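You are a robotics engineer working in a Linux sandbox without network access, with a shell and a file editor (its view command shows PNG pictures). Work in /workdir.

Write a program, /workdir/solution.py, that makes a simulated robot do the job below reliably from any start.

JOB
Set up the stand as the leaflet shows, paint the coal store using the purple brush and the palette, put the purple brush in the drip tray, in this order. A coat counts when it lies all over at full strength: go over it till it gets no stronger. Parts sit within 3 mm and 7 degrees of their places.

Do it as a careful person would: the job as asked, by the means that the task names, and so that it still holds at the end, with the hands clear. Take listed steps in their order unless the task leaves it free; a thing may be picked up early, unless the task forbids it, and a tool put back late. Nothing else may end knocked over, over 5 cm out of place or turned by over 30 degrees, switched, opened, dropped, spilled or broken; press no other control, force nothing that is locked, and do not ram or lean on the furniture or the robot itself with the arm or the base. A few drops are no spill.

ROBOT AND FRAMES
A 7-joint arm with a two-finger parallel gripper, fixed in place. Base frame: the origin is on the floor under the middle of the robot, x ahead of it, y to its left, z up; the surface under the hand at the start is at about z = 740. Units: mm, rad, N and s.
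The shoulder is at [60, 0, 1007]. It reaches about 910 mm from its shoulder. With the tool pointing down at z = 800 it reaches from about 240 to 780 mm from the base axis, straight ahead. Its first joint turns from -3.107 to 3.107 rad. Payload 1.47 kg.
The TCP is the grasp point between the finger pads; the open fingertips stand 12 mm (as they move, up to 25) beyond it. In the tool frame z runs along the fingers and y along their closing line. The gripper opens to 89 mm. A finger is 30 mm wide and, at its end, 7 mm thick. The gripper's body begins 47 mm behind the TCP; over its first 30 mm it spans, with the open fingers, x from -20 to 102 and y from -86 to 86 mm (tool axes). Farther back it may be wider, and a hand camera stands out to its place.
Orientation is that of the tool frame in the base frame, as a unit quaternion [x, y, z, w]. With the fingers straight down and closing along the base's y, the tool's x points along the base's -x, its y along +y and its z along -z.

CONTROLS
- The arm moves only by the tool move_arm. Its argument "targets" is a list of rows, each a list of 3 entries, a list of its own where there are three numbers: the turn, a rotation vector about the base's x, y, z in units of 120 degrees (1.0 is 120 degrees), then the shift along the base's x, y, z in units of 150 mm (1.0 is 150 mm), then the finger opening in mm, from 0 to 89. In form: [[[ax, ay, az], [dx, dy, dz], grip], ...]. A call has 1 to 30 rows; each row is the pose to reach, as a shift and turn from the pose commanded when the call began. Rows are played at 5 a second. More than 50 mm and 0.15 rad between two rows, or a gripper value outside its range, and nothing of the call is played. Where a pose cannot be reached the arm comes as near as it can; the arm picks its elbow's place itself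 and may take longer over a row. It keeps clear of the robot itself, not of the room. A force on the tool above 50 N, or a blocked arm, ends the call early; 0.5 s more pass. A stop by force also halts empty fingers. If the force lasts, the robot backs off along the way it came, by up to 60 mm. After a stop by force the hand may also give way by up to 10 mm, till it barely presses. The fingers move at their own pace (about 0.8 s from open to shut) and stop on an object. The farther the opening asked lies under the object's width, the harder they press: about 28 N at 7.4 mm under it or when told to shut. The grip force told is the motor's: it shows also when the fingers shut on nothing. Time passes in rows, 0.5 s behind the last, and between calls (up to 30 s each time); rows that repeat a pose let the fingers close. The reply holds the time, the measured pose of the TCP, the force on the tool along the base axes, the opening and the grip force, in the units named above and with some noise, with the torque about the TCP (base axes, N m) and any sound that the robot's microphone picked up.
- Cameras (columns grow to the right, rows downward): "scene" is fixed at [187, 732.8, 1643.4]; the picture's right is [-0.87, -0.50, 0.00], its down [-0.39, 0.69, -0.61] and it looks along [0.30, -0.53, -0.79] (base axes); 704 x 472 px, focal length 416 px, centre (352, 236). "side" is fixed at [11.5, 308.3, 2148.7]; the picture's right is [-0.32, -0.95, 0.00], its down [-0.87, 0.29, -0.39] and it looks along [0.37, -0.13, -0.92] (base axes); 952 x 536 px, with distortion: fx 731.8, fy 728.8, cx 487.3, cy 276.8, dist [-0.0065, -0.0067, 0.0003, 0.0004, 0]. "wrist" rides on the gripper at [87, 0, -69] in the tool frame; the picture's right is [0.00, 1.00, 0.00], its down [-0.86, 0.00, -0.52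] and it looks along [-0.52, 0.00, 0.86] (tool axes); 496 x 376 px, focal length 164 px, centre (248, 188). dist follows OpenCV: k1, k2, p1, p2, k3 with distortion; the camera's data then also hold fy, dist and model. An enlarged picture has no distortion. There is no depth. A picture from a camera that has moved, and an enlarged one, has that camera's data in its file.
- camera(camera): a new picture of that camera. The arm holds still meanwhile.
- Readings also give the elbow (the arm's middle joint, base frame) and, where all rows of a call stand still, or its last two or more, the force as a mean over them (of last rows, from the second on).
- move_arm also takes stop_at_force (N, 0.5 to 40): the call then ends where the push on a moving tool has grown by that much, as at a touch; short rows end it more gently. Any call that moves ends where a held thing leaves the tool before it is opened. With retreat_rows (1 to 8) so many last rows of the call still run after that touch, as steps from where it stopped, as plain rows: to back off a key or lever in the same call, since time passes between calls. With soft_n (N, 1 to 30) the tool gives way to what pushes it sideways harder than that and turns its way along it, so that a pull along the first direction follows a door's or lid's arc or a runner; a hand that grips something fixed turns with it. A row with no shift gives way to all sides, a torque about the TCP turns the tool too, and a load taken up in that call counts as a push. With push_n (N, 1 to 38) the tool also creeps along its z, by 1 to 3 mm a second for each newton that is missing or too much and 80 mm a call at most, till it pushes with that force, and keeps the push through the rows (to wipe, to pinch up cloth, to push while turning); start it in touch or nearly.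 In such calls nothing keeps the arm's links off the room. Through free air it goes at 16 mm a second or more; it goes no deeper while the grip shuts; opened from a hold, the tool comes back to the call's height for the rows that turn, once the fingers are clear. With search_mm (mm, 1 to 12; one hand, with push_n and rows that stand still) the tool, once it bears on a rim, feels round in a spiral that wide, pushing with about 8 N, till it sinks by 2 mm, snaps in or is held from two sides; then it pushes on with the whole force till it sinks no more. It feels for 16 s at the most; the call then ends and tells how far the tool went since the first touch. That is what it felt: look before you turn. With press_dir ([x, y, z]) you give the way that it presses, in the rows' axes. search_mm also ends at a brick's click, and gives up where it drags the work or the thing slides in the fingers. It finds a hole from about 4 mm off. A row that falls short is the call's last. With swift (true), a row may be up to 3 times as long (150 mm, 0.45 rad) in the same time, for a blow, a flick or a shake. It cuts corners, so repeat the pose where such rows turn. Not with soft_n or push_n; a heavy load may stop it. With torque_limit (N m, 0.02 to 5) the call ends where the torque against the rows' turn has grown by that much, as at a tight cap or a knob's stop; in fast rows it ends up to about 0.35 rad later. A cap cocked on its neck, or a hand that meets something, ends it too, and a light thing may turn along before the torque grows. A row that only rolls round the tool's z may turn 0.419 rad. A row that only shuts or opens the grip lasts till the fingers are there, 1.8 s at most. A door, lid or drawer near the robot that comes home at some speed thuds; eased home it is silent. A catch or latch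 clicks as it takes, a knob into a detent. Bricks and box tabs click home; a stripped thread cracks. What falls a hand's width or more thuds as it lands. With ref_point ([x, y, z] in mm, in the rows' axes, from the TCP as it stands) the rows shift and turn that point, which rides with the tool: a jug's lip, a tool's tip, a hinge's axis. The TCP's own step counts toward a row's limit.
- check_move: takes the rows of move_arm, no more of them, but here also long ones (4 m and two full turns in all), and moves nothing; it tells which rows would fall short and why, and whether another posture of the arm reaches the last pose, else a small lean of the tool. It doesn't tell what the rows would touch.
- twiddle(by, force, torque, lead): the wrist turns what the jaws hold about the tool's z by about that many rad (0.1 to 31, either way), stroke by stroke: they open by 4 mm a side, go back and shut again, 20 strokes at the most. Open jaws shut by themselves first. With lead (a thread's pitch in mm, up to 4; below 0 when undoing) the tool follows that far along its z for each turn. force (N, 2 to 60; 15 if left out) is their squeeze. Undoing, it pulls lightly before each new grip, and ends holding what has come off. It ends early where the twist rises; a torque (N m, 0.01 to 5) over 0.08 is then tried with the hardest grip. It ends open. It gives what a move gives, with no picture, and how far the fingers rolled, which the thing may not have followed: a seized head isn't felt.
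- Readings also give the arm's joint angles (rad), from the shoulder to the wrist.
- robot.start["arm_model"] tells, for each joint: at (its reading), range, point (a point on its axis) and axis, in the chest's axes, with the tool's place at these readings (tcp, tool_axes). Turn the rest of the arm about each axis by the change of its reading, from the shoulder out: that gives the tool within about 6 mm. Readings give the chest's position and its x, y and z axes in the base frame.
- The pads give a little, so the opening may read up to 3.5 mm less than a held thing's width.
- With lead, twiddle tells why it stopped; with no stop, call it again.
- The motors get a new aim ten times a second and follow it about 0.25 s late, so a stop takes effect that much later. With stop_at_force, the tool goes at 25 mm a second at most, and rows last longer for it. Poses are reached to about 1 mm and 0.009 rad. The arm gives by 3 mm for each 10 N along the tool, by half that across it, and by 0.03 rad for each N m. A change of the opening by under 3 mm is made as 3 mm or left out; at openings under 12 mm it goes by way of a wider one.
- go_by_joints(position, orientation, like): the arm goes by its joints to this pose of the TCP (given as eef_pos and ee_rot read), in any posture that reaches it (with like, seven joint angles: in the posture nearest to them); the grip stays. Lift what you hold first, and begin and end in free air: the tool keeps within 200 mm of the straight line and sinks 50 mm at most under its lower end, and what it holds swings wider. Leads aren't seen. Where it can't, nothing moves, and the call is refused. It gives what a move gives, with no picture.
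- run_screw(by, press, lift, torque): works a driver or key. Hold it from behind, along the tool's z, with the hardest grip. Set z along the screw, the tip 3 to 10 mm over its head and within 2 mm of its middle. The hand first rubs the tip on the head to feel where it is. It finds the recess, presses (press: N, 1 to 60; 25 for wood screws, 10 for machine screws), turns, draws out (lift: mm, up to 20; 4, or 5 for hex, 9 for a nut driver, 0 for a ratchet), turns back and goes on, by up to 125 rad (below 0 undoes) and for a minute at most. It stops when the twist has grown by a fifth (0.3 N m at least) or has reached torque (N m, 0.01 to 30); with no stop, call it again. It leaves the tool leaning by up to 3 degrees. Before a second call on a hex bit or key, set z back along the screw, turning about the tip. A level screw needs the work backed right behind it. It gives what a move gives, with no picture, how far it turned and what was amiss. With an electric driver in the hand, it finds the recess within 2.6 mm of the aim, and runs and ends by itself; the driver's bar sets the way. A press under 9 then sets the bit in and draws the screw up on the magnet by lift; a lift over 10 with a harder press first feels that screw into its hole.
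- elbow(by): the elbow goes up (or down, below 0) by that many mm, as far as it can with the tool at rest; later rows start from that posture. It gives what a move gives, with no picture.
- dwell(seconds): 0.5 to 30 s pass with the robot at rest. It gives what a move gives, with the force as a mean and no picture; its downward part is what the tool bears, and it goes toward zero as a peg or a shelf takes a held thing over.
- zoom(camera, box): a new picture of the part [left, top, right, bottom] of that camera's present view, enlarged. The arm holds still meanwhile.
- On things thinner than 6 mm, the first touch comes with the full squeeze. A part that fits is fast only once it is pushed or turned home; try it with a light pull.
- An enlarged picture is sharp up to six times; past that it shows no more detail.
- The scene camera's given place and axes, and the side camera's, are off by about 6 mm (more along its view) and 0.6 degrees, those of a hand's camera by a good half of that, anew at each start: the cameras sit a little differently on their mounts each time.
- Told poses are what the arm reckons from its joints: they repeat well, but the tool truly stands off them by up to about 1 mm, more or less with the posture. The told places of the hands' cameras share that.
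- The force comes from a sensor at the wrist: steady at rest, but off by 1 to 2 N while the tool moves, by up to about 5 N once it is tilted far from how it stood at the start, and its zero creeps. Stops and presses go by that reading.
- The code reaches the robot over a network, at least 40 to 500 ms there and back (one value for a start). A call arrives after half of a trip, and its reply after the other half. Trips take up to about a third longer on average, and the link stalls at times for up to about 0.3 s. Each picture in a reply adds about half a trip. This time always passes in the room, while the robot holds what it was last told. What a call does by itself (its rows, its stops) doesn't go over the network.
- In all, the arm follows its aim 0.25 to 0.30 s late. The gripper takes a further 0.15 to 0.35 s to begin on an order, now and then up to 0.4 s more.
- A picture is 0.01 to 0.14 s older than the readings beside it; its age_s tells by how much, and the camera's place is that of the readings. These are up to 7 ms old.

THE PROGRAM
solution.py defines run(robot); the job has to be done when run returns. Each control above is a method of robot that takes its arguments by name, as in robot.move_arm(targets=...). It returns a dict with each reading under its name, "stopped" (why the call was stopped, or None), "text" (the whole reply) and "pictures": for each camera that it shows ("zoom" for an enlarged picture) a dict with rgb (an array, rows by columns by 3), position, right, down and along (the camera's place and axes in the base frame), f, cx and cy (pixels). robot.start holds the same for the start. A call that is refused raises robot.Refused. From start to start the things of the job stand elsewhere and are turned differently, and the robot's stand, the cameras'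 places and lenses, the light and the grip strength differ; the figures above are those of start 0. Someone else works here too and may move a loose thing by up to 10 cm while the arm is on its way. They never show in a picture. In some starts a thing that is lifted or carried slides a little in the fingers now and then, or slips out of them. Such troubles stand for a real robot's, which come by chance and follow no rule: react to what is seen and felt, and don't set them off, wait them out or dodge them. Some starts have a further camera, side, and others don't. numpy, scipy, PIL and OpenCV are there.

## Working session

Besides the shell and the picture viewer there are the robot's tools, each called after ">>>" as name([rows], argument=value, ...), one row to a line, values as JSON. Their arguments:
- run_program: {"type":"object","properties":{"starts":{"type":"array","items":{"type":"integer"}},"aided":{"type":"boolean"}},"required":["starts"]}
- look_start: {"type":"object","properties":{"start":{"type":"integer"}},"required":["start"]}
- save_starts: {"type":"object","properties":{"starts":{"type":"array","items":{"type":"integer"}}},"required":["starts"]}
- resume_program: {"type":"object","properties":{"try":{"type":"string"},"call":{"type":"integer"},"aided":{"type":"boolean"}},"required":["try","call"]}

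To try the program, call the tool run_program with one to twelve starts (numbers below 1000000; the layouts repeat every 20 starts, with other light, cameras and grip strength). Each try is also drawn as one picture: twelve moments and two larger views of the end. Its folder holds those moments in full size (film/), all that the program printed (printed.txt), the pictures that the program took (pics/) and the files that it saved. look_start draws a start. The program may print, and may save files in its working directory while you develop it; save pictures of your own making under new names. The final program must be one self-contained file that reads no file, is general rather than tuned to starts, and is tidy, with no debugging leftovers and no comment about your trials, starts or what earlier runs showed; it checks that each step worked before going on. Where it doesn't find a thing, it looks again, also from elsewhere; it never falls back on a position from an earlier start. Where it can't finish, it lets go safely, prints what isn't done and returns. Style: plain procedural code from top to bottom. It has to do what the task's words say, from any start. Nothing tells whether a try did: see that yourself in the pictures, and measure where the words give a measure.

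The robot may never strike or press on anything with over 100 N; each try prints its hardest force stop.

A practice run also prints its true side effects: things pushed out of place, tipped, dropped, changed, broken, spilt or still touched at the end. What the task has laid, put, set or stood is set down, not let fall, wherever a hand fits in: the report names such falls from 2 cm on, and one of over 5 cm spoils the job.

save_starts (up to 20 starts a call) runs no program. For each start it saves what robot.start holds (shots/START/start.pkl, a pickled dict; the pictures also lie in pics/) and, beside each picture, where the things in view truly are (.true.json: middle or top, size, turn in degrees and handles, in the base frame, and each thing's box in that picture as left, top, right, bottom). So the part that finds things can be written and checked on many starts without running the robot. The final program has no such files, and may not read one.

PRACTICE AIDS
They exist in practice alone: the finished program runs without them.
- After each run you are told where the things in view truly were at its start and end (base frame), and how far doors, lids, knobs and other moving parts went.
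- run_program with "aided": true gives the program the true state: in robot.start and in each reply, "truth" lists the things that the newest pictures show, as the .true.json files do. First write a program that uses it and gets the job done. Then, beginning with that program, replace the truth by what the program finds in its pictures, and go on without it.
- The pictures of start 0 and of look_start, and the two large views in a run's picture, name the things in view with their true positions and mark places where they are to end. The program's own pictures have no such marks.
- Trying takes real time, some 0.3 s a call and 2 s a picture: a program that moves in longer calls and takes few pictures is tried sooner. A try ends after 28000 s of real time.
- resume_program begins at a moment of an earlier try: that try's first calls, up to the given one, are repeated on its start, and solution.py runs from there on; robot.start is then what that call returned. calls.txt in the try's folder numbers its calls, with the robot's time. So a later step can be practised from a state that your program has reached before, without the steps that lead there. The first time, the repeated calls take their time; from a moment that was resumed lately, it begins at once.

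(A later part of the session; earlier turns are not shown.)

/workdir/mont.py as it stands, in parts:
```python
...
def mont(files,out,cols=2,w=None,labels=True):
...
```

>>> run_program(starts=[61,62,63,64,65,66,67,68,69,70])

```text
start 61: the program ran to its end; ended at 1145 s after 538 calls; force stops 0; side effects: none; picture: runs/054_start61/film.png
truly, at the start (base frame, mm): stubby brown paint pot middle [650.0, 268.0, 775.0], turned -124.0 degrees; stubby red paint pot middle [284.0, 281.0, 775.0], turned 112.0 degrees; stubby cream paint pot middle [319.0, 144.0, 775.0], turned -90.0 degrees; stubby grey paint pot middle [384.0, 419.0, 775.0], turned -91.0 degrees; thimble cup middle [647.0, -29.0, 753.0], turned -117.0 degrees; thimble cup middle [761.0, 19.0, 753.0], turned -8.0 degrees; brush washing beaker middle [365.0, 330.0, 764.0], turned 171.0 degrees; dabbing sponge middle [243.0, 229.0, 755.0], turned -38.0 degrees; wooden painting handle middle [645.0, 51.0, 768.0], turned 129.0 degrees; model cradle middle [838.0, 165.0, 747.0], turned 163.0 degrees; coal store middle [700.0, -71.0, 774.0], turned -141.0 degrees; palette middle [728.0, 88.0, 749.0], turned 170.0 degrees; red round brush middle [361.0, 180.0, 756.0], turned 46.0 degrees; red round brush middle [390.0, 209.0, 756.0], turned 46.0 degrees; purple brush middle [536.0, 64.0, 756.0], turned 46.0 degrees; drip tray top [506.0, 8.0, 744.0], turned -43.0 degrees
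truly, at the end (base frame, mm): stubby brown paint pot middle [521.0, 316.0, 783.0], turned -79.0 degrees; stubby red paint pot middle [563.0, 274.0, 783.0], turned 67.0 degrees; stubby cream paint pot middle [606.0, 231.0, 783.0], turned -165.0 degrees; stubby grey paint pot middle [648.0, 189.0, 783.0], turned -136.0 degrees; thimble cup middle [453.0, 299.0, 767.0], turned -42.0 degrees; thimble cup middle [421.0, 266.0, 767.0], turned 81.0 degrees; brush washing beaker middle [483.0, 238.0, 776.0], turned 170.0 degrees; dabbing sponge middle [490.0, 347.0, 769.0], turned -45.0 degrees; wooden painting handle middle [518.0, 186.0, 774.0], turned 133.0 degrees; model cradle middle [519.0, 187.0, 800.0], turned 133.0 degrees; coal store middle [519.0, 187.0, 837.0], turned -47.0 degrees; palette middle [571.0, 151.0, 765.0], turned 135.0 degrees; red round brush middle [647.0, 131.0, 819.0], turned 103.0 degrees; red round brush middle [607.0, 91.0, 819.0], turned 102.0 degrees; purple brush middle [506.0, 8.0, 749.0], turned -136.0 degrees; drip tray top [505.0, 7.0, 744.0], turned -43.0 degrees
Trying again, as the handle is turned otherwise than it seemed.

start 62: the program ran to its end; ended at 1158 s after 602 calls; force stops 0; side effects: none; picture: runs/054_start62/film.png
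truly, at the start (base frame, mm): stubby brown paint pot middle [81.0, 481.0, 775.0], turned 65.0 degrees; stubby red paint pot middle [46.0, 420.0, 775.0], turned -116.0 degrees; stubby cream paint pot middle [207.0, 517.0, 775.0], turned 138.0 degrees; stubby grey paint pot middle [356.0, 568.0, 775.0], turned 35.0 degrees; thimble cup middle [463.0, 82.0, 753.0], turned -43.0 degrees; thimble cup middle [488.0, -12.0, 753.0], turned -146.0 degrees; brush washing beaker middle [159.0, 442.0, 764.0], turned 148.0 degrees; dabbing sponge middle [306.0, 647.0, 755.0], turned 4.0 degrees; wooden painting handle middle [507.0, 162.0, 768.0], turned -33.0 degrees; model cradle middle [630.0, 193.0, 747.0], turned 38.0 degrees; coal store middle [752.0, 287.0, 774.0], turned -127.0 degrees; palette middle [539.0, 93.0, 749.0], turned -63.0 degrees; red round brush middle [219.0, 321.0, 756.0], turned 46.0 degrees; red round brush middle [249.0, 351.0, 756.0], turned 46.0 degrees; purple brush middle [395.0, 205.0, 756.0], turned 46.0 degrees; drip tray top [340.0, 173.0, 744.0], turned -40.0 degrees
truly, at the end (base frame, mm): stubby brown paint pot middle [380.0, 458.0, 783.0], turned 50.0 degrees; stubby red paint pot middle [422.0, 415.0, 783.0], turned -101.0 degrees; stubby cream paint pot middle [465.0, 373.0, 783.0], turned 168.0 degrees; stubby grey paint pot middle [507.0, 330.0, 783.0], turned 66.0 degrees; thimble cup middle [312.0, 440.0, 767.0], turned -12.0 degrees; thimble cup middle [280.0, 408.0, 767.0], turned -112.0 degrees; brush washing beaker middle [342.0, 380.0, 776.0], turned 133.0 degrees; dabbing sponge middle [349.0, 488.0, 769.0], turned -45.0 degrees; wooden painting handle middle [377.0, 328.0, 773.0], turned -44.0 degrees; model cradle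 middle [377.0, 328.0, 800.0], turned -45.0 degrees; coal store middle [377.0, 328.0, 837.0], turned -45.0 degrees; palette middle [429.0, 293.0, 765.0], turned -45.0 degrees; red round brush middle [466.0, 232.0, 819.0], turned 104.0 degrees; red round brush middle [506.0, 272.0, 819.0], turned 163.0 degrees; purple brush middle [340.0, 173.0, 749.0], turned 51.0 degrees; drip tray top [341.0, 174.0, 744.0], turned -39.0 degrees
Trying again, as the thimble cup is not where it was.
Trying again, as the brush takes no paint.

start 63: the program ran to its end; ended at 1148 s after 547 calls; force stops 0; side effects: none; picture: runs/054_start63/film.png
truly, at the start (base frame, mm): stubby brown paint pot middle [168.0, 593.0, 775.0], turned -88.0 degrees; stubby red paint pot middle [277.0, 342.0, 775.0], turned 70.0 degrees; stubby cream paint pot middle [233.0, 538.0, 775.0], turned 135.0 degrees; stubby grey paint pot middle [150.0, 490.0, 775.0], turned 137.0 degrees; thimble cup middle [531.0, 148.0, 753.0], turned -62.0 degrees; thimble cup middle [650.0, 326.0, 753.0], turned 27.0 degrees; brush washing beaker middle [334.0, 624.0, 764.0], turned -27.0 degrees; dabbing sponge middle [379.0, 702.0, 755.0], turned 177.0 degrees; wooden painting handle middle [643.0, 171.0, 768.0], turned 139.0 degrees; model cradle middle [586.0, 257.0, 747.0], turned -152.0 degrees; coal store middle [710.0, 247.0, 774.0], turned -25.0 degrees; palette middle [573.0, 100.0, 749.0], turned -69.0 degrees; red round brush middle [290.0, 392.0, 756.0], turned 46.0 degrees; red round brush middle [320.0, 422.0, 756.0], turned 46.0 degrees; purple brush middle [465.0, 276.0, 756.0], turned 46.0 degrees; drip tray top [413.0, 239.0, 744.0], turned -45.0 degrees
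truly, at the end (base frame, mm): stubby brown paint pot middle [451.0, 529.0, 783.0], turned -104.0 degrees; stubby red paint pot middle [493.0, 486.0, 783.0], turned 10.0 degrees; stubby cream paint pot middle [535.0, 444.0, 783.0], turned 165.0 degrees; stubby grey paint pot middle [577.0, 401.0, 783.0], turned 167.0 degrees; thimble cup middle [383.0, 511.0, 767.0], turned -108.0 degrees; thimble cup middle [350.0, 479.0, 767.0], turned 103.0 degrees; brush washing beaker middle [412.0, 450.0, 776.0], turned -11.0 degrees; dabbing sponge middle [419.0, 560.0, 769.0], turned -45.0 degrees; wooden painting handle middle [448.0, 398.0, 773.0], turned -136.0 degrees; model cradle middle [448.0, 398.0, 800.0], turned -46.0 degrees; coal store middle [449.0, 398.0, 837.0], turned -46.0 degrees; palette middle [500.0, 363.0, 765.0], turned -45.0 degrees; red round brush middle [576.0, 343.0, 819.0], turned 102.0 degrees; red round brush middle [537.0, 304.0, 819.0], turned 116.0 degrees; purple brush middle [414.0, 239.0, 749.0], turned 47.0 degrees; drip tray top [415.0, 241.0, 744.0], turned -43.0 degrees

start 64: the program ran to its end; ended at 1141 s after 501 calls; force stops 0; side effects: none; picture: runs/054_start64/film.png
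truly, at the start (base frame, mm): stubby brown paint pot middle [471.0, 637.0, 775.0], turned -86.0 degrees; stubby red paint pot middle [193.0, 477.0, 775.0], turned 67.0 degrees; stubby cream paint pot middle [350.0, 581.0, 775.0], turned -139.0 degrees; stubby grey paint pot middle [223.0, 414.0, 775.0], turned 114.0 degrees; thimble cup middle [574.0, 134.0, 753.0], turned 20.0 degrees; thimble cup middle [559.0, 17.0, 753.0], turned 162.0 degrees; brush washing beaker middle [317.0, 500.0, 764.0], turned -38.0 degrees; dabbing sponge middle [130.0, 511.0, 755.0], turned -46.0 degrees; wooden painting handle middle [742.0, 213.0, 768.0], turned 22.0 degrees; model cradle middle [696.0, 132.0, 747.0], turned 139.0 degrees; coal store middle [650.0, 236.0, 774.0], turned -76.0 degrees; palette middle [621.0, 53.0, 749.0], turned -45.0 degrees; red round brush middle [290.0, 321.0, 756.0], turned 46.0 degrees; red round brush middle [320.0, 351.0, 756.0], turned 46.0 degrees; purple brush middle [465.0, 205.0, 756.0], turned 46.0 degrees; drip tray top [464.0, 119.0, 744.0], turned -52.0 degrees
truly, at the end (base frame, mm): stubby brown paint pot middle [450.0, 458.0, 783.0], turned -160.0 degrees; stubby red paint pot middle [493.0, 415.0, 783.0], turned 82.0 degrees; stubby cream paint pot middle [535.0, 373.0, 783.0], turned -109.0 degrees; stubby grey paint pot middle [577.0, 331.0, 783.0], turned 145.0 degrees; thimble cup middle [382.0, 440.0, 767.0], turned 49.0 degrees; thimble cup middle [350.0, 408.0, 767.0], turned -168.0 degrees; brush washing beaker middle [412.0, 380.0, 776.0], turned -53.0 degrees; dabbing sponge middle [419.0, 488.0, 769.0], turned -45.0 degrees; wooden painting handle middle [448.0, 328.0, 773.0], turned -46.0 degrees; model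 cradle middle [448.0, 328.0, 800.0], turned 134.0 degrees; coal store middle [448.0, 329.0, 837.0], turned -46.0 degrees; palette middle [500.0, 292.0, 765.0], turned -45.0 degrees; red round brush middle [576.0, 272.0, 819.0], turned 102.0 degrees; red round brush middle [537.0, 233.0, 819.0], turned 119.0 degrees; purple brush middle [463.0, 118.0, 749.0], turned 37.0 degrees; drip tray top [463.0, 118.0, 744.0], turned -52.0 degrees

start 65: the program ran to its end; ended at 1451 s after 632 calls; force stops 0; side effects: none; picture: runs/054_start65/film.png
truly, at the start (base frame, mm): stubby brown paint pot middle [359.0, 264.0, 775.0], turned -32.0 degrees; stubby red paint pot middle [605.0, 473.0, 775.0], turned 86.0 degrees; stubby cream paint pot middle [418.0, 550.0, 775.0], turned -34.0 degrees; stubby grey paint pot middle [319.0, 379.0, 775.0], turned -21.0 degrees; thimble cup middle [665.0, 107.0, 753.0], turned -17.0 degrees; thimble cup middle [887.0, 69.0, 753.0], turned 114.0 degrees; brush washing beaker middle [334.0, 473.0, 764.0], turned -27.0 degrees; dabbing sponge middle [401.0, 432.0, 755.0], turned 157.0 degrees; wooden painting handle middle [635.0, 407.0, 768.0], turned 13.0 degrees; model cradle middle [723.0, 168.0, 747.0], turned -121.0 degrees; coal store middle [633.0, -8.0, 774.0], turned -134.0 degrees; palette middle [748.0, 41.0, 749.0], turned -156.0 degrees; red round brush middle [396.0, 286.0, 756.0], turned 46.0 degrees; red round brush middle [426.0, 315.0, 756.0], turned 46.0 degrees; purple brush middle [571.0, 170.0, 756.0], turned 46.0 degrees; drip tray top [542.0, 111.0, 744.0], turned -49.0 degrees
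truly, at the end (base frame, mm): stubby brown paint pot middle [556.0, 423.0, 783.0], turned 12.0 degrees; stubby red paint pot middle [599.0, 379.0, 783.0], turned 72.0 degrees; stubby cream paint pot middle [641.0, 337.0, 783.0], turned -4.0 degrees; stubby grey paint pot middle [684.0, 295.0, 783.0], turned -1.0 degrees; thimble cup middle [488.0, 405.0, 767.0], turned 14.0 degrees; thimble cup middle [456.0, 373.0, 767.0], turned 9.0 degrees; brush washing beaker middle [518.0, 345.0, 776.0], turned -12.0 degrees; dabbing sponge middle [525.0, 454.0, 769.0], turned 135.0 degrees; wooden painting handle middle [554.0, 292.0, 773.0], turned -45.0 degrees; model cradle middle [554.0, 293.0, 800.0], turned -46.0 degrees; coal store middle [554.0, 293.0, 837.0], turned -46.0 degrees; palette middle [606.0, 257.0, 765.0], turned -45.0 degrees; red round brush middle [643.0, 197.0, 819.0], turned 86.0 degrees; red round brush middle [682.0, 237.0, 819.0], turned 117.0 degrees; purple brush middle [542.0, 111.0, 749.0], turned 39.0 degrees; drip tray top [543.0, 112.0, 744.0], turned -49.0 degrees
Trying again, as the handle is turned otherwise than it seemed.

start 66: the program ran to its end; ended at 1087 s after 576 calls; force stops 0; side effects: none; picture: runs/054_start66/film.png
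truly, at the start (base frame, mm): stubby brown paint pot middle [195.0, 406.0, 775.0], turned -95.0 degrees; stubby red paint pot middle [596.0, 333.0, 775.0], turned 61.0 degrees; stubby cream paint pot middle [117.0, 407.0, 775.0], turned -135.0 degrees; stubby grey paint pot middle [451.0, 536.0, 775.0], turned 16.0 degrees; thimble cup middle [280.0, 198.0, 753.0], turned 80.0 degrees; thimble cup middle [606.0, 131.0, 753.0], turned 73.0 degrees; brush washing beaker middle [271.0, 454.0, 764.0], turned 136.0 degrees; dabbing sponge middle [397.0, 504.0, 755.0], turned -171.0 degrees; wooden painting handle middle [520.0, 7.0, 768.0], turned -70.0 degrees; model cradle middle [712.0, 112.0, 747.0], turned 46.0 degrees; coal store middle [675.0, 224.0, 774.0], turned -28.0 degrees; palette middle [584.0, -30.0, 749.0], turned 81.0 degrees; red round brush middle [290.0, 250.0, 756.0], turned 46.0 degrees; red round brush middle [320.0, 280.0, 756.0], turned 46.0 degrees; purple brush middle [465.0, 134.0, 756.0], turned 46.0 degrees; drip tray top [414.0, 102.0, 744.0], turned -45.0 degrees
truly, at the end (base frame, mm): stubby brown paint pot middle [451.0, 386.0, 783.0], turned -95.0 degrees; stubby red paint pot middle [492.0, 344.0, 783.0], turned 136.0 degrees; stubby cream paint pot middle [535.0, 302.0, 783.0], turned -104.0 degrees; stubby grey paint pot middle [578.0, 259.0, 783.0], turned 15.0 degrees; thimble cup middle [382.0, 370.0, 767.0], turned 80.0 degrees; thimble cup middle [350.0, 338.0, 767.0], turned 133.0 degrees; brush washing beaker middle [413.0, 309.0, 776.0], turned 151.0 degrees; dabbing sponge middle [419.0, 418.0, 769.0], turned 135.0 degrees; wooden painting handle middle [448.0, 257.0, 773.0], turned -47.0 degrees; model cradle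 middle [448.0, 257.0, 800.0], turned -47.0 degrees; coal store middle [448.0, 258.0, 837.0], turned -47.0 degrees; palette middle [500.0, 222.0, 765.0], turned 135.0 degrees; red round brush middle [537.0, 162.0, 819.0], turned 85.0 degrees; red round brush middle [576.0, 202.0, 819.0], turned 101.0 degrees; purple brush middle [415.0, 101.0, 749.0], turned -137.0 degrees; drip tray top [415.0, 102.0, 744.0], turned -45.0 degrees

start 67: the program ran to its end; ended at 992 s after 500 calls; force stops 0; side effects: none; picture: runs/054_start67/film.png
truly, at the start (base frame, mm): stubby brown paint pot middle [117.0, 367.0, 775.0], turned 33.0 degrees; stubby red paint pot middle [181.0, 390.0, 775.0], turned 132.0 degrees; stubby cream paint pot middle [263.0, 531.0, 775.0], turned 179.0 degrees; stubby grey paint pot middle [320.0, 489.0, 775.0], turned 29.0 degrees; thimble cup middle [532.0, 78.0, 753.0], turned -102.0 degrees; thimble cup middle [487.0, 21.0, 753.0], turned -27.0 degrees; brush washing beaker middle [106.0, 487.0, 764.0], turned 39.0 degrees; dabbing sponge middle [56.0, 454.0, 755.0], turned 172.0 degrees; wooden painting handle middle [552.0, 142.0, 768.0], turned 98.0 degrees; model cradle middle [676.0, 134.0, 747.0], turned 12.0 degrees; coal store middle [740.0, 309.0, 774.0], turned -41.0 degrees; palette middle [622.0, 53.0, 749.0], turned -63.0 degrees; red round brush middle [255.0, 286.0, 756.0], turned 46.0 degrees; red round brush middle [284.0, 315.0, 756.0], turned 46.0 degrees; purple brush middle [430.0, 170.0, 756.0], turned 46.0 degrees; drip tray top [385.0, 112.0, 744.0], turned -47.0 degrees
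truly, at the end (base frame, mm): stubby brown paint pot middle [415.0, 422.0, 783.0], turned 33.0 degrees; stubby red paint pot middle [457.0, 379.0, 783.0], turned 132.0 degrees; stubby cream paint pot middle [500.0, 338.0, 783.0], turned 179.0 degrees; stubby grey paint pot middle [543.0, 295.0, 783.0], turned 29.0 degrees; thimble cup middle [347.0, 405.0, 767.0], turned -102.0 degrees; thimble cup middle [315.0, 372.0, 767.0], turned 48.0 degrees; brush washing beaker middle [377.0, 344.0, 776.0], turned 54.0 degrees; dabbing sponge middle [384.0, 454.0, 769.0], turned 135.0 degrees; wooden painting handle middle [412.0, 292.0, 773.0], turned 134.0 degrees; model cradle middle [413.0, 292.0, 800.0], turned -46.0 degrees; coal store middle [413.0, 292.0, 837.0], turned -46.0 degrees; palette middle [465.0, 257.0, 765.0], turned -45.0 degrees; red round brush middle [541.0, 237.0, 819.0], turned 168.0 degrees; red round brush middle [501.0, 197.0, 819.0], turned 119.0 degrees; purple brush middle [384.0, 110.0, 749.0], turned 42.0 degrees; drip tray top [386.0, 113.0, 744.0], turned -47.0 degrees

start 68: the program ran to its end; ended at 1131 s after 521 calls; force stops 0; side effects: none; picture: runs/054_start68/film.png
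truly, at the start (base frame, mm): stubby brown paint pot middle [551.0, 465.0, 775.0], turned 46.0 degrees; stubby red paint pot middle [454.0, 541.0, 775.0], turned 14.0 degrees; stubby cream paint pot middle [440.0, 476.0, 775.0], turned 61.0 degrees; stubby grey paint pot middle [316.0, 615.0, 775.0], turned 30.0 degrees; thimble cup middle [300.0, 47.0, 753.0], turned -97.0 degrees; thimble cup middle [351.0, -11.0, 753.0], turned -130.0 degrees; brush washing beaker middle [327.0, 513.0, 764.0], turned -162.0 degrees; dabbing sponge middle [512.0, 562.0, 755.0], turned 53.0 degrees; wooden painting handle middle [592.0, 211.0, 768.0], turned -21.0 degrees; model cradle middle [444.0, 40.0, 747.0], turned -100.0 degrees; coal store middle [599.0, 7.0, 774.0], turned 41.0 degrees; palette middle [499.0, -54.0, 749.0], turned 36.0 degrees; red round brush middle [332.0, 372.0, 756.0], turned 1.0 degrees; red round brush middle [374.0, 372.0, 756.0], turned 1.0 degrees; purple brush middle [374.0, 166.0, 756.0], turned 1.0 degrees; drip tray top [320.0, 179.0, 744.0], turned -90.0 degrees
truly, at the end (base frame, mm): stubby brown paint pot middle [541.0, 356.0, 783.0], turned 16.0 degrees; stubby red paint pot middle [541.0, 295.0, 783.0], turned 29.0 degrees; stubby cream paint pot middle [542.0, 235.0, 783.0], turned 16.0 degrees; stubby grey paint pot middle [542.0, 176.0, 783.0], turned 15.0 degrees; thimble cup middle [436.0, 391.0, 767.0], turned -166.0 degrees; thimble cup middle [482.0, 391.0, 767.0], turned -129.0 degrees; brush washing beaker middle [460.0, 328.0, 776.0], turned -162.0 degrees; dabbing sponge middle [542.0, 400.0, 769.0], turned 90.0 degrees; wooden painting handle middle [448.0, 265.0, 773.0], turned -92.0 degrees; model cradle middle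 [448.0, 265.0, 800.0], turned -92.0 degrees; coal store middle [448.0, 266.0, 837.0], turned -92.0 degrees; palette middle [460.0, 203.0, 765.0], turned 90.0 degrees; red round brush middle [500.0, 135.0, 819.0], turned 116.0 degrees; red round brush middle [444.0, 135.0, 819.0], turned 117.0 degrees; purple brush middle [319.0, 180.0, 749.0], turned -3.0 degrees; drip tray top [322.0, 180.0, 744.0], turned -91.0 degrees
Trying again, as the handle is turned otherwise than it seemed.

start 69: the program ran to its end; ended at 1776 s after 767 calls; force stops 0; side effects: none; picture: runs/054_start69/film.png
truly, at the start (base frame, mm): stubby brown paint pot middle [421.0, 436.0, 775.0], turned 22.0 degrees; stubby red paint pot middle [319.0, 563.0, 775.0], turned -104.0 degrees; stubby cream paint pot middle [356.0, 481.0, 775.0], turned -3.0 degrees; stubby grey paint pot middle [539.0, 521.0, 775.0], turned 75.0 degrees; thimble cup middle [302.0, -15.0, 753.0], turned 139.0 degrees; thimble cup middle [397.0, 57.0, 753.0], turned 168.0 degrees; brush washing beaker middle [416.0, 559.0, 764.0], turned -162.0 degrees; dabbing sponge middle [634.0, 450.0, 755.0], turned 174.0 degrees; wooden painting handle middle [605.0, 268.0, 768.0], turned -129.0 degrees; model cradle middle [486.0, 7.0, 747.0], turned -20.0 degrees; coal store middle [702.0, -18.0, 774.0], turned -4.0 degrees; palette middle [400.0, -51.0, 749.0], turned 0.0 degrees; red round brush middle [332.0, 372.0, 756.0], turned 1.0 degrees; red round brush middle [374.0, 372.0, 756.0], turned 1.0 degrees; purple brush middle [374.0, 166.0, 756.0], turned 1.0 degrees; drip tray top [314.0, 175.0, 744.0], turned -96.0 degrees
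truly, at the end (base frame, mm): stubby brown paint pot middle [542.0, 355.0, 783.0], turned 54.0 degrees; stubby red paint pot middle [542.0, 295.0, 783.0], turned -88.0 degrees; stubby cream paint pot middle [541.0, 235.0, 783.0], turned -33.0 degrees; stubby grey paint pot middle [542.0, 175.0, 783.0], turned 90.0 degrees; thimble cup middle [436.0, 391.0, 767.0], turned 154.0 degrees; thimble cup middle [482.0, 391.0, 767.0], turned -132.0 degrees; brush washing beaker middle [460.0, 327.0, 776.0], turned -177.0 degrees; dabbing sponge middle [542.0, 399.0, 769.0], turned 90.0 degrees; wooden painting handle middle [448.0, 265.0, 773.0], turned -91.0 degrees; model cradle middle [449.0, 265.0, 800.0], turned 89.0 degrees; coal store middle [449.0, 265.0, 837.0], turned -91.0 degrees; palette middle [460.0, 203.0, 765.0], turned 90.0 degrees; red round brush middle [500.0, 135.0, 819.0], turned 134.0 degrees; red round brush middle [444.0, 135.0, 819.0], turned 117.0 degrees; purple brush middle [316.0, 175.0, 749.0], turned -9.0 degrees; drip tray top [316.0, 175.0, 744.0], turned -97.0 degrees
Trying again, as the brown pot slipped out of the fingers.
Trying again, as the coal store slipped out of the fingers.
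Trying again, as the coal store slipped out of the fingers.

start 70: the program ran to its end; ended at 1214 s after 577 calls; force stops 0; side effects: none; picture: runs/054_start70/film.png
truly, at the start (base frame, mm): stubby brown paint pot middle [447.0, 517.0, 775.0], turned 83.0 degrees; stubby red paint pot middle [319.0, 618.0, 775.0], turned 102.0 degrees; stubby cream paint pot middle [292.0, 353.0, 775.0], turned -95.0 degrees; stubby grey paint pot middle [373.0, 513.0, 775.0], turned 35.0 degrees; thimble cup middle [294.0, 49.0, 753.0], turned -34.0 degrees; thimble cup middle [488.0, 30.0, 753.0], turned 53.0 degrees; brush washing beaker middle [534.0, 531.0, 764.0], turned -65.0 degrees; dabbing sponge middle [495.0, 462.0, 755.0], turned 80.0 degrees; wooden painting handle middle [431.0, 65.0, 768.0], turned -28.0 degrees; model cradle middle [522.0, -52.0, 747.0], turned 35.0 degrees; coal store middle [568.0, 60.0, 774.0], turned 86.0 degrees; palette middle [367.0, -2.0, 749.0], turned 79.0 degrees; red round brush middle [332.0, 372.0, 756.0], turned 1.0 degrees; red round brush middle [374.0, 372.0, 756.0], turned 1.0 degrees; purple brush middle [374.0, 166.0, 756.0], turned 1.0 degrees; drip tray top [317.0, 190.0, 744.0], turned -90.0 degrees
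truly, at the end (base frame, mm): stubby brown paint pot middle [542.0, 355.0, 783.0], turned 113.0 degrees; stubby red paint pot middle [542.0, 295.0, 783.0], turned 87.0 degrees; stubby cream paint pot middle [542.0, 235.0, 783.0], turned -20.0 degrees; stubby grey paint pot middle [542.0, 175.0, 783.0], turned 50.0 degrees; thimble cup middle [436.0, 391.0, 767.0], turned 12.0 degrees; thimble cup middle [482.0, 391.0, 767.0], turned 53.0 degrees; brush washing beaker middle [460.0, 327.0, 776.0], turned -64.0 degrees; dabbing sponge middle [543.0, 399.0, 769.0], turned 90.0 degrees; wooden painting handle middle [448.0, 265.0, 773.0], turned -1.0 degrees; model cradle middle [449.0, 265.0, 800.0], turned 89.0 degrees; coal store middle [449.0, 266.0, 837.0], turned -91.0 degrees; palette middle [460.0, 203.0, 765.0], turned 90.0 degrees; red round brush middle [500.0, 135.0, 819.0], turned 147.0 degrees; red round brush middle [444.0, 135.0, 819.0], turned 120.0 degrees; purple brush middle [318.0, 191.0, 749.0], turned -2.0 degrees; drip tray top [318.0, 191.0, 744.0], turned -90.0 degrees
```

```bash
cd /workdir && cmp solution.py final_v1.py && echo same && ls runs | tail -15 && cat mont.py && ls runs/054_start62 && tail -30 runs/054_start62/calls.txt
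```

```text
same
051_start57
051_start58
051_start59
052_start50
053_start60
054_start61
054_start62
054_start63
054_start64
054_start65
054_start66
054_start67
054_start68
054_start69
054_start70
import sys,cv2,numpy as np
def mont(files,out,cols=2,w=None,labels=True):
    ims=[cv2.imread(f) if isinstance(f,str) else f for f in files]
    W=w or max(i.shape[1] for i in ims)
    ims=[cv2.resize(i,(W,int(i.shape[0]*W/i.shape[1])),interpolation=cv2.INTER_AREA if W<i.shape[1] else cv2.INTER_CUBIC) for i in ims]
    H=max(i.shape[0] for i in ims)
    ims=[cv2.copyMakeBorder(i,0,H-i.shape[0],0,0,0) for i in ims]
    if labels:
        for f,i in zip(files,ims):
            if isinstance(f,str): cv2.putText(i,f.split('/')[-1][:-4],(4,14),0,0.5,(0,255,0),1)
    while len(ims)%cols: ims.append(ims[0]*0)
    cv2.imwrite(out,np.vstack([np.hstack(ims[i:i+cols]) for i in range(0,len(ims),cols)]))
if __name__=='__main__':
    mont(sys.argv[4:],sys.argv[1],int(sys.argv[2]),int(sys.argv[3]) or None)
calls.txt
film
film.png
pics
printed.txt
solution.py
573 1099.7 s move_arm
574 1100.9 s move_arm
575 1101.1 s zoom
576 1103.6 s move_arm
577 1106.2 s move_arm
578 1107.3 s move_arm
579 1108.5 s move_arm
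580 1108.7 s zoom
581 1112.5 s move_arm
582 1113.7 s move_arm
583 1113.9 s zoom
584 1121.6 s move_arm
585 1125.2 s move_arm
586 1128.6 s move_arm
587 1130.3 s move_arm
588 1130.5 s zoom
589 1131.0 s zoom
590 1135.9 s move_arm
591 1139.0 s move_arm
592 1142.2 s move_arm
593 1143.5 s move_arm
594 1143.7 s zoom
595 1144.9 s zoom
596 1146.9 s move_arm
597 1147.1 s zoom
598 1151.0 s move_arm
599 1152.8 s move_arm
600 1154.7 s move_arm
601 1155.0 s zoom
602 1157.5 s move_arm
```

```bash
cd /workdir && ls runs/054_start62/pics | tail -30; ls runs/054_start62/film; cat runs/054_start62/printed.txt; grep -n "^def " solution.py | wc -l; grep -n "def paint\|def coat\|def red" solution.py
```

```text
602_zoom.json
602_zoom.png
607_zoom.json
607_zoom.png
610_zoom.json
610_zoom.png
615_zoom.json
615_zoom.png
620_zoom.json
620_zoom.png
623_zoom.json
623_zoom.png
629_zoom.json
629_zoom.png
634_zoom.json
634_zoom.png
637_zoom.json
637_zoom.png
642_zoom.json
642_zoom.png
643_zoom.json
643_zoom.png
648_zoom.json
648_zoom.png
649_zoom.json
649_zoom.png
651_zoom.json
651_zoom.png
656_zoom.json
656_zoom.png
00_0s.png
01_36s.png
02_98s.png
03_144s.png
04_204s.png
05_290s.png
06_361s.png
07_516s.png
08_715s.png
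09_886s.png
10_1040s.png
11_1158s.png
Trying again, as the thimble cup is not where it was.
Trying again, as the brush takes no paint.
138
1577:def paint():
```

View /workdir/runs/054_start62/film.png

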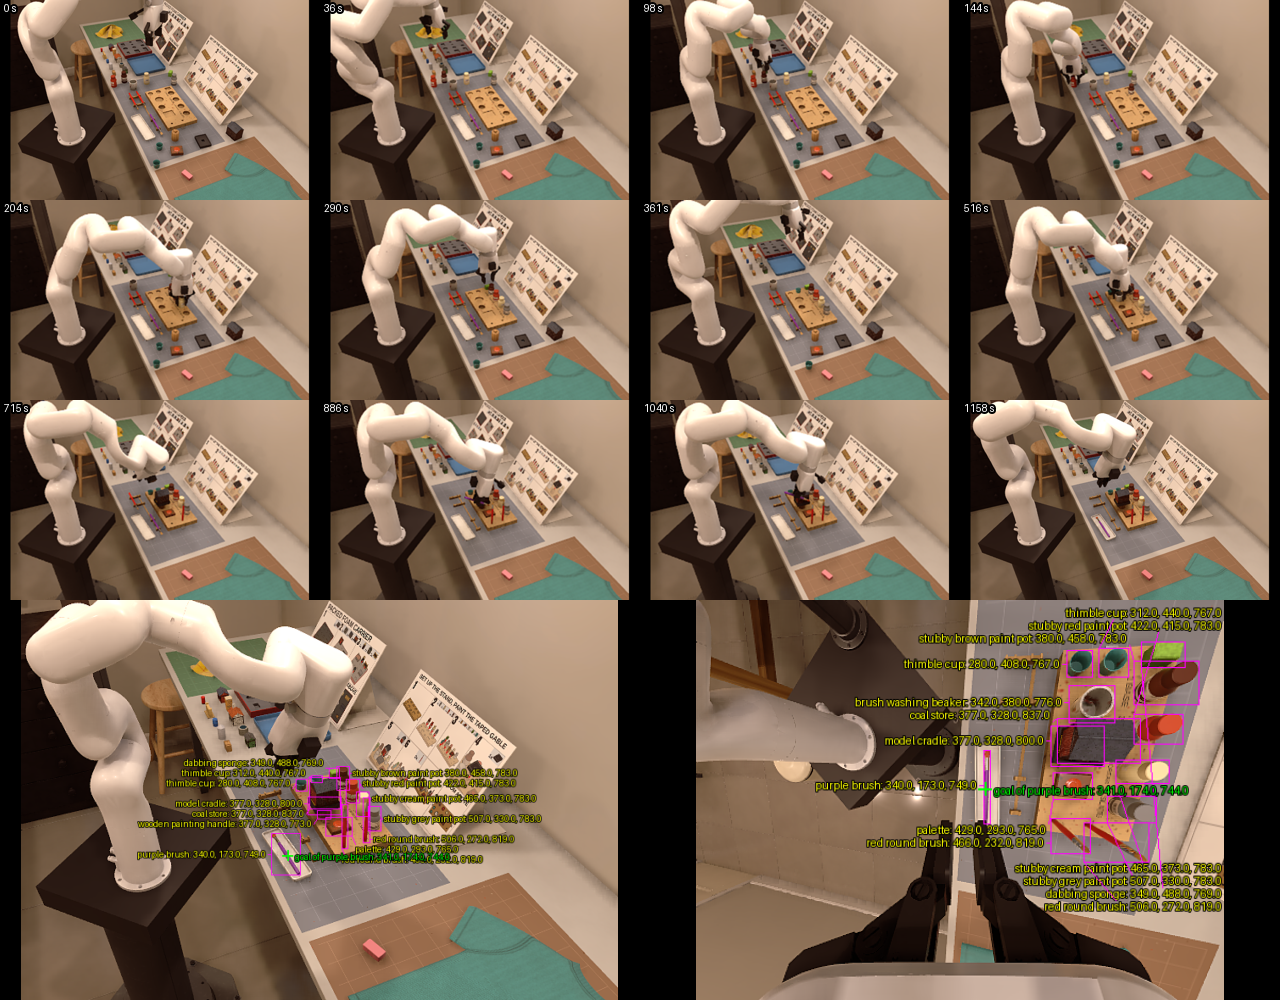

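```bash
cd /workdir && cat > lastpair.py <<'E'
import glob,sys,re
from mont import mont
fs=[]
import cv2
for d in ['runs/053_start60']+sorted(glob.glob('runs/054_start*')):
    ns=sorted(int(re.search(r'(\d+)_zoom',f).group(1)) for f in glob.glob(d+'/pics/*_zoom.png'))
    pairs=[n for n in ns if n+1 in ns]
    print(d,pairs[-6:],ns[-1])
    for n in (pairs[-1],pairs[-1]+1):
        im=cv2.imread(f'{d}/pics/{n:03d}_zoom.png'); cv2.putText(im,d[-2:]+':%d'%n,(4,24),0,0.9,(0,255,0),2); fs.append(im)
mont(fs,'lastpair.png',6,250)
E
python3 lastpair.py; sed -n 1480,1739p solution.py
```

```text
runs/053_start60 [463, 473, 485, 546, 606, 612] 619
runs/054_start61 [442, 452, 510, 569, 578, 584] 591
runs/054_start62 [530, 550, 569, 584, 642, 648] 656
runs/054_start63 [456, 466, 476, 528, 587, 593] 600
runs/054_start64 [401, 414, 423, 483, 543, 546] 553
runs/054_start65 [492, 552, 611, 670, 679, 682] 689
runs/054_start66 [431, 487, 546, 604, 615, 621] 628
runs/054_start67 [403, 412, 421, 481, 541, 544] 551
runs/054_start68 [421, 434, 444, 501, 561, 567] 574
runs/054_start69 [621, 634, 694, 753, 812, 819] 826
runs/054_start70 [431, 442, 499, 558, 619, 626] 633

def brush_pose(frame, tip, heading, pitch):
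    """The brush with its tip at a point of a frame, pointing along heading and down by pitch."""
    return frame @ pose(*tip, rz=heading) @ pose(ry=90 + pitch) @ pose(z=-150)


def on_wall(x, z, depth):
    """The brush at the gable. Strokes run square to the stand, which keeps the store from turning."""
    foot = (inv(S.stand) @ S.store.T @ WALL)[:3, 3]
    return brush_pose(S.stand, foot + [x, depth, z], 90, 15)


def easiest(places, lift):
    """Of several places for the held thing, the one that is easiest for the arm."""
    costs = posture_costs(np.array(places) @ inv(S.hold), hand_points(int(S.width)), lift)
    costs += 0.05 * np.arange(len(places))
    if np.isinf(costs.min()):
        raise Trouble(f"the {S.held.name} cannot be brought there")
    return places[costs.argmin()]


def plan_painting(item):
    map_room(item)
    return plan(item, [on_wall(0, min(STROKES), 0)])


def take_brush():
    if S.held is None:
        take(S.brush, make_ready(located(S.brush), plan_painting))
        move(raised(S.tool, 50))
        check_hold()


def bristle_redness():
    points = apply(S.tool @ S.hold, block(1, 3, 140, 146))
    return (colour_at([photo(points, 25)], points) - S.wood)[1]


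def load_brush():
    """Touch the paint on the palette, each time a little more firmly, till the bristles are red."""
    map_room()
    back = bearing((inv(S.palette.T) @ S.stand)[:, 1])
    place = easiest([brush_pose(S.palette.T, (0, 0, PAINT_TOP), back + turn, pitch)
                     for pitch in (45, 35) for turn in (0, 10)], 30)
    travel(raised(place, 20) @ inv(S.hold))
    for press in (0.6, 1, 1.4):
        check_hold()
        move(raised(place, 5) @ inv(S.hold), 10, stop_at_force=2)
        move(raised(place, -2 * press) @ inv(S.hold), 0.4, stop_at_force=1)
        move(raised(S.tool, -press))
        move(raised(place, 20) @ inv(S.hold))
        redness = bristle_redness()
        if redness > 0.55:
            break
    if redness < 0.3:
        raise Trouble("the brush takes no paint")


def stroke(z, end, depth):
    """Brush from the gable's middle to both its sides and back, at one height."""
    travel(on_wall(0, z, -20) @ inv(S.hold))
    check_hold()
    across = np.r_[np.linspace(0, -end, 9), -end, np.linspace(-end, end, 17), end, np.linspace(end, 0, 9)]
    course = [(0, -10), (0, -5), (0, -2), (0, -0.5), *[(x, depth) for x in across], (0, -5), (0, -20), (0, -20)]
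    for k in range(0, len(course), 30):
        stopped = play([(np.zeros(3), (on_wall(x, z, d) @ inv(S.hold) - S.tool)[:3, 3]) for x, d in course[k:k + 30]])
        if stopped:
            raise Trouble(stopped)


def wall_redness():
    """Measure where the store stands and, always from the same place, how red each square of the gable is."""
    if S.view is None:
        if not (pic := look_at_gable(S.store.T)):
            raise Trouble("the coal store's gable cannot be seen")
        S.view = S.tool
    else:
        map_room()
        travel(S.view)
        pic = photo(apply(S.store.T, GABLE), 15)
    T = S.store.T
    S.store.T, share = fit(STORE, T, [pic], (1.5, 1.5, 0.5, 0.3, 0.3, 3), blockers=blockers_of(S.store, T[:3, 3]))
    if share < 0.35:
        S.store.T, S.store.done = None, False
        raise Trouble("the coal store is no longer in its place")
    pics = pic, photo(apply(T, GABLE), 15)
    image = np.mean([plan_view(pic, S.store.T @ WALL, np.arange(-16, 16, 0.25), np.arange(12, 44, 0.25), 0)[0]
                     for pic in pics], 0)
    bricks = cv2.morphologyEx(image, cv2.MORPH_OPEN, np.ones((5, 1)))  # without the pale joints
    return log_colour(cv2.resize(bricks, (4, 4), interpolation=cv2.INTER_AREA))[..., 1]


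def store_shift():
    """How far the strokes have moved the store, to the right and to the back."""
    return (inv(S.stand) @ (S.store.T - S.unpushed))[:2, 3]


def paint():
    """Give the gable coat after coat, till it is red all over and gets no stronger."""
    take_brush()
    redness, rows, deeper = wall_redness(), list(zip(STROKES, (16, -16, 16, -16))), 0
    if S.bare is None:
        S.bare, S.unpushed = redness, S.store.T
    for evenness in (0.65, 0.65, 0.65, 0.5, 0.5):
        depth = np.clip(2 - store_shift()[1], 0.8, 1.2) + deeper  # a store that gives way is not chased
        for z, end in rows:
            load_brush()
            stroke(z, end, depth)
        rows.reverse()  # a coat's first strokes bear best
        before, redness = redness, wall_redness()
        coat = redness - S.bare
        if coat.min() < max(0.12, evenness * np.median(coat)):
            deeper = min(deeper + 0.3, 0.9)
        elif (redness - before).max() < 0.25 * np.median(coat):
            S.painted = True
            return right_store()
    raise Trouble("the coat does not come to full strength")


def right_store():
    """If the strokes have turned the store in its socket, a stroke without depth turns it back.
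    If they have left it leaning, a light press of the fingertips on its ridge levels it."""
    for depth in (0, 0.4, 0.8):
        if abs(bearing((inv(S.stand) @ S.store.T)[:, 0])) > 2.5:
            stroke(STROKES[-1], 16, depth)
            wall_redness()
    if norm(store_shift()) > 2:
        map_room()
        over_ridge = S.store.T @ pose(y=-5, z=S.store.height + tip_reach(S.width) + 10)
        travel(easiest([over_ridge @ hand(heading) @ S.hold for heading in (0, 180)], 30) @ inv(S.hold))
        press_home()
        wall_redness()


def lay_brush():
    """Lay the purple brush in the middle of the drip tray."""
    def place():
        map_room(S.tray)
        return easiest([S.tray.T @ pose(rz=turn) @ pose(z=TRAY_FLOOR + 5) @ S.brush.rests[0] for turn in (0, 180)], 70)

    def lies_there():
        ends = [[0, 0, 0], [0, 0, 150]]
        return S.brush.T is not None and (abs(apply(inv(S.tray.T) @ S.brush.T, ends)) < [86, 21, 13]).all()

    located(S.tray)
    if not lies_there():
        take_brush()
        goal = raised(place(), 70)
        map_room()
        travel(goal @ inv(S.hold))
        check_hold()
        confirm(S.tray, 8)
        set_down(raised(place(), -5))
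        confirm(S.brush, 5)
    S.brush.done = lies_there()
    if not S.brush.done:
        raise Trouble("the purple brush does not lie in the tray")


# ---------------------------------------------------------------- the job

SURVEY = (-300, -120), (-200, 60), (-70, -130), (70, 60), (200, -120), (300, 40)


def get_ready(robot):
    S.robot, S.mount, S.grip, S.held = robot, NOMINAL_CAMERA, 89, None
    S.view, S.bare, S.unpushed, S.inspected, S.painted = None, None, None, False, False
    read(robot.start)
    learn_arm(robot.start)
    list_things()
    find_stand()
    near = calibrate()
    S.first_look = pics = survey(SURVEY)
    S.wood = colour_at(pics, apply(S.stand, np.linspace([-140, -72, STAND_TOP], [140, -72, STAND_TOP])))
    find_leaflet(pics + near)
    for item in S.things:
        locate(item, pics)


def look_again(troubles):
    """Survey the table again, every other time from new places, and find what is not where it was."""
    rise()
    if S.held is None:
        fingers(89)
    pics = survey(np.add(SURVEY, apply(pose(rz=70 * troubles), [0 if troubles % 2 else 45, 0, 0])[:2]))
    for item in S.things:
        if item.T is not None and not item.done and likeness(item, item.T, pics, item.dropped)[1] < 0.42:
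            item.T = None
    for item in S.things:
        if item.T is None and item is not S.held:
            locate(item, pics)


def next_part(left):
    """Within a step the order is free: a fallen part is cleared away first, and one that is hard to get at
    waits till others have made room."""
    efforts = []
    left = sorted(left, key=lambda item: not item.dropped)
    for item in left:
        effort = 0 if len(left) == 1 else np.inf if item.T is None else plan_seating(item).cost
        efforts.append(effort if effort < 7 or item.T is None else min(effort, plan_fetching(item).cost, 99))
        if efforts[-1] < (99 if item.dropped else 7):
            return located(item)
    return located(left[np.argmin(efforts)])


def put_in_place(item):
    way = make_ready(item, plan_store if item is S.store else plan_seating)
    take(item, way)
    seat(item, way.place)
    if item is S.store and (pic := look_at_gable(item.T)) and not is_tape(pic, item.T):
        item.done = False
        raise Trouble("the taped gable is not at the front")


def next_step():
    for step in S.steps:
        if left := [item for item in step if not item.done]:
            return put_in_place(next_part(left))
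    if not S.inspected:
        return inspect_stand()
    lay_brush() if S.painted else paint()


def work():
    """Take step after step. After a trouble, get clear, see where things are now, and go on from there."""
    troubles = 0
    for _ in range(60):
        try:
            if troubles > (S.held is S.brush and S.store.done):
                S.inspected = False
                get_clear()
            S.least_bend = WRIST_BENT if troubles < 2 else WRIST_BENT_BACK
            if any(item.T is None and item is not S.held for item in S.things):
                look_again(troubles)
            if troubles == 3:
                inspect_stand()
            next_step()
            troubles = 0
        except Trouble as trouble:
            troubles += 1
            if troubles == 8:
                raise
            print(f"Trying again, as {trouble}.")
        if S.brush.done:
            return rise()
    raise Trouble("too much went wrong")


def run(robot):
    try:
        get_ready(robot)
        work()
    except Trouble as trouble:
        left = [f"put the {item.name} in place" for item in S.parts if not item.done]
        left += ["paint the gable"] * (not S.painted) + ["lay the purple brush in the tray"] * (not S.brush.done)
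        print(f"Stopped, as {trouble}. Not done: {', '.join(left)}.")
        for step in [get_clear] * (S.held is not None) + [rise]:
            with suppress(Trouble):
                step()
```

View /workdir/lastpair.png

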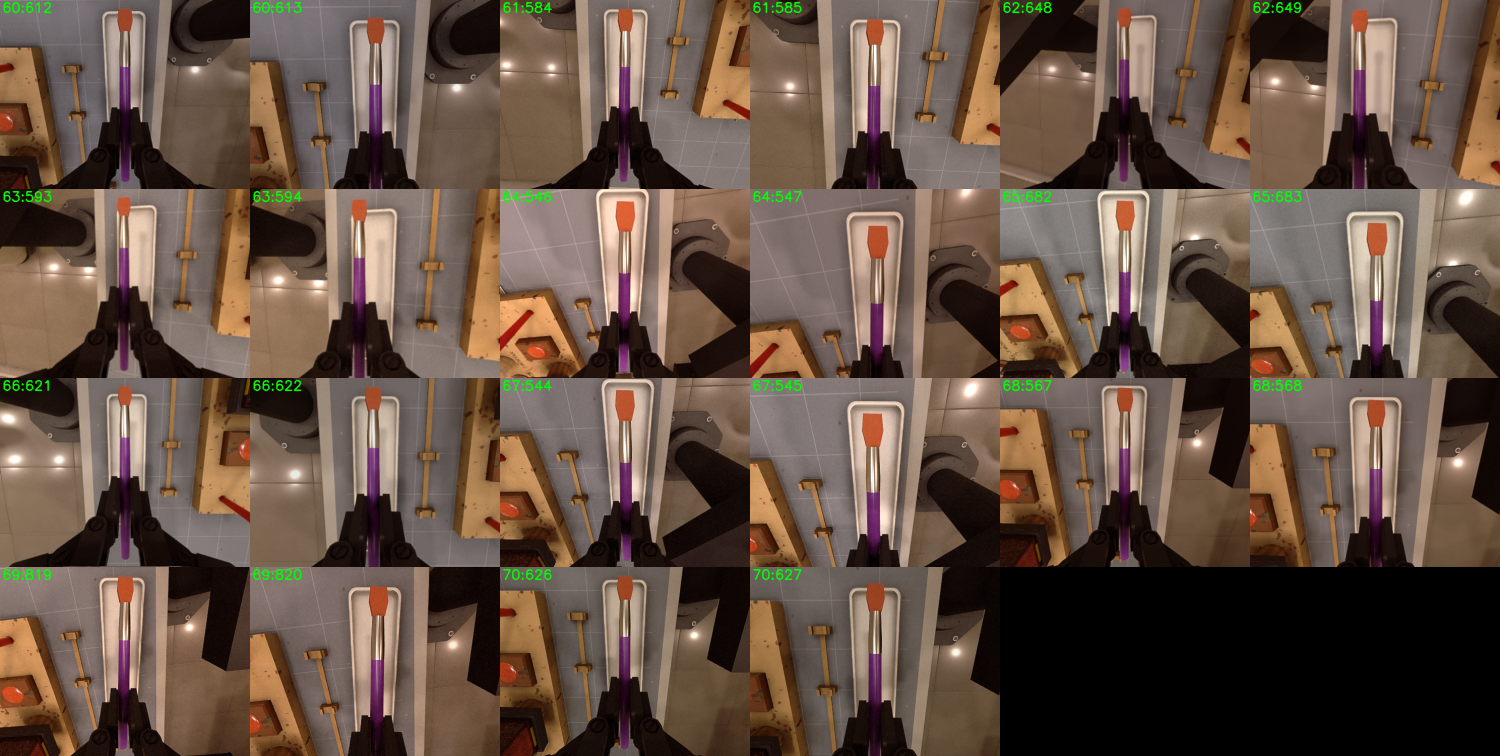

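```bash
cd /workdir && sed -i 's/(pairs\[-1\],pairs\[-1\]+1)/(pairs[-3],pairs[-2])/; s/6,250/6,300/' lastpair.py && python3 lastpair.py >/dev/null
```

```text
(no output)
```

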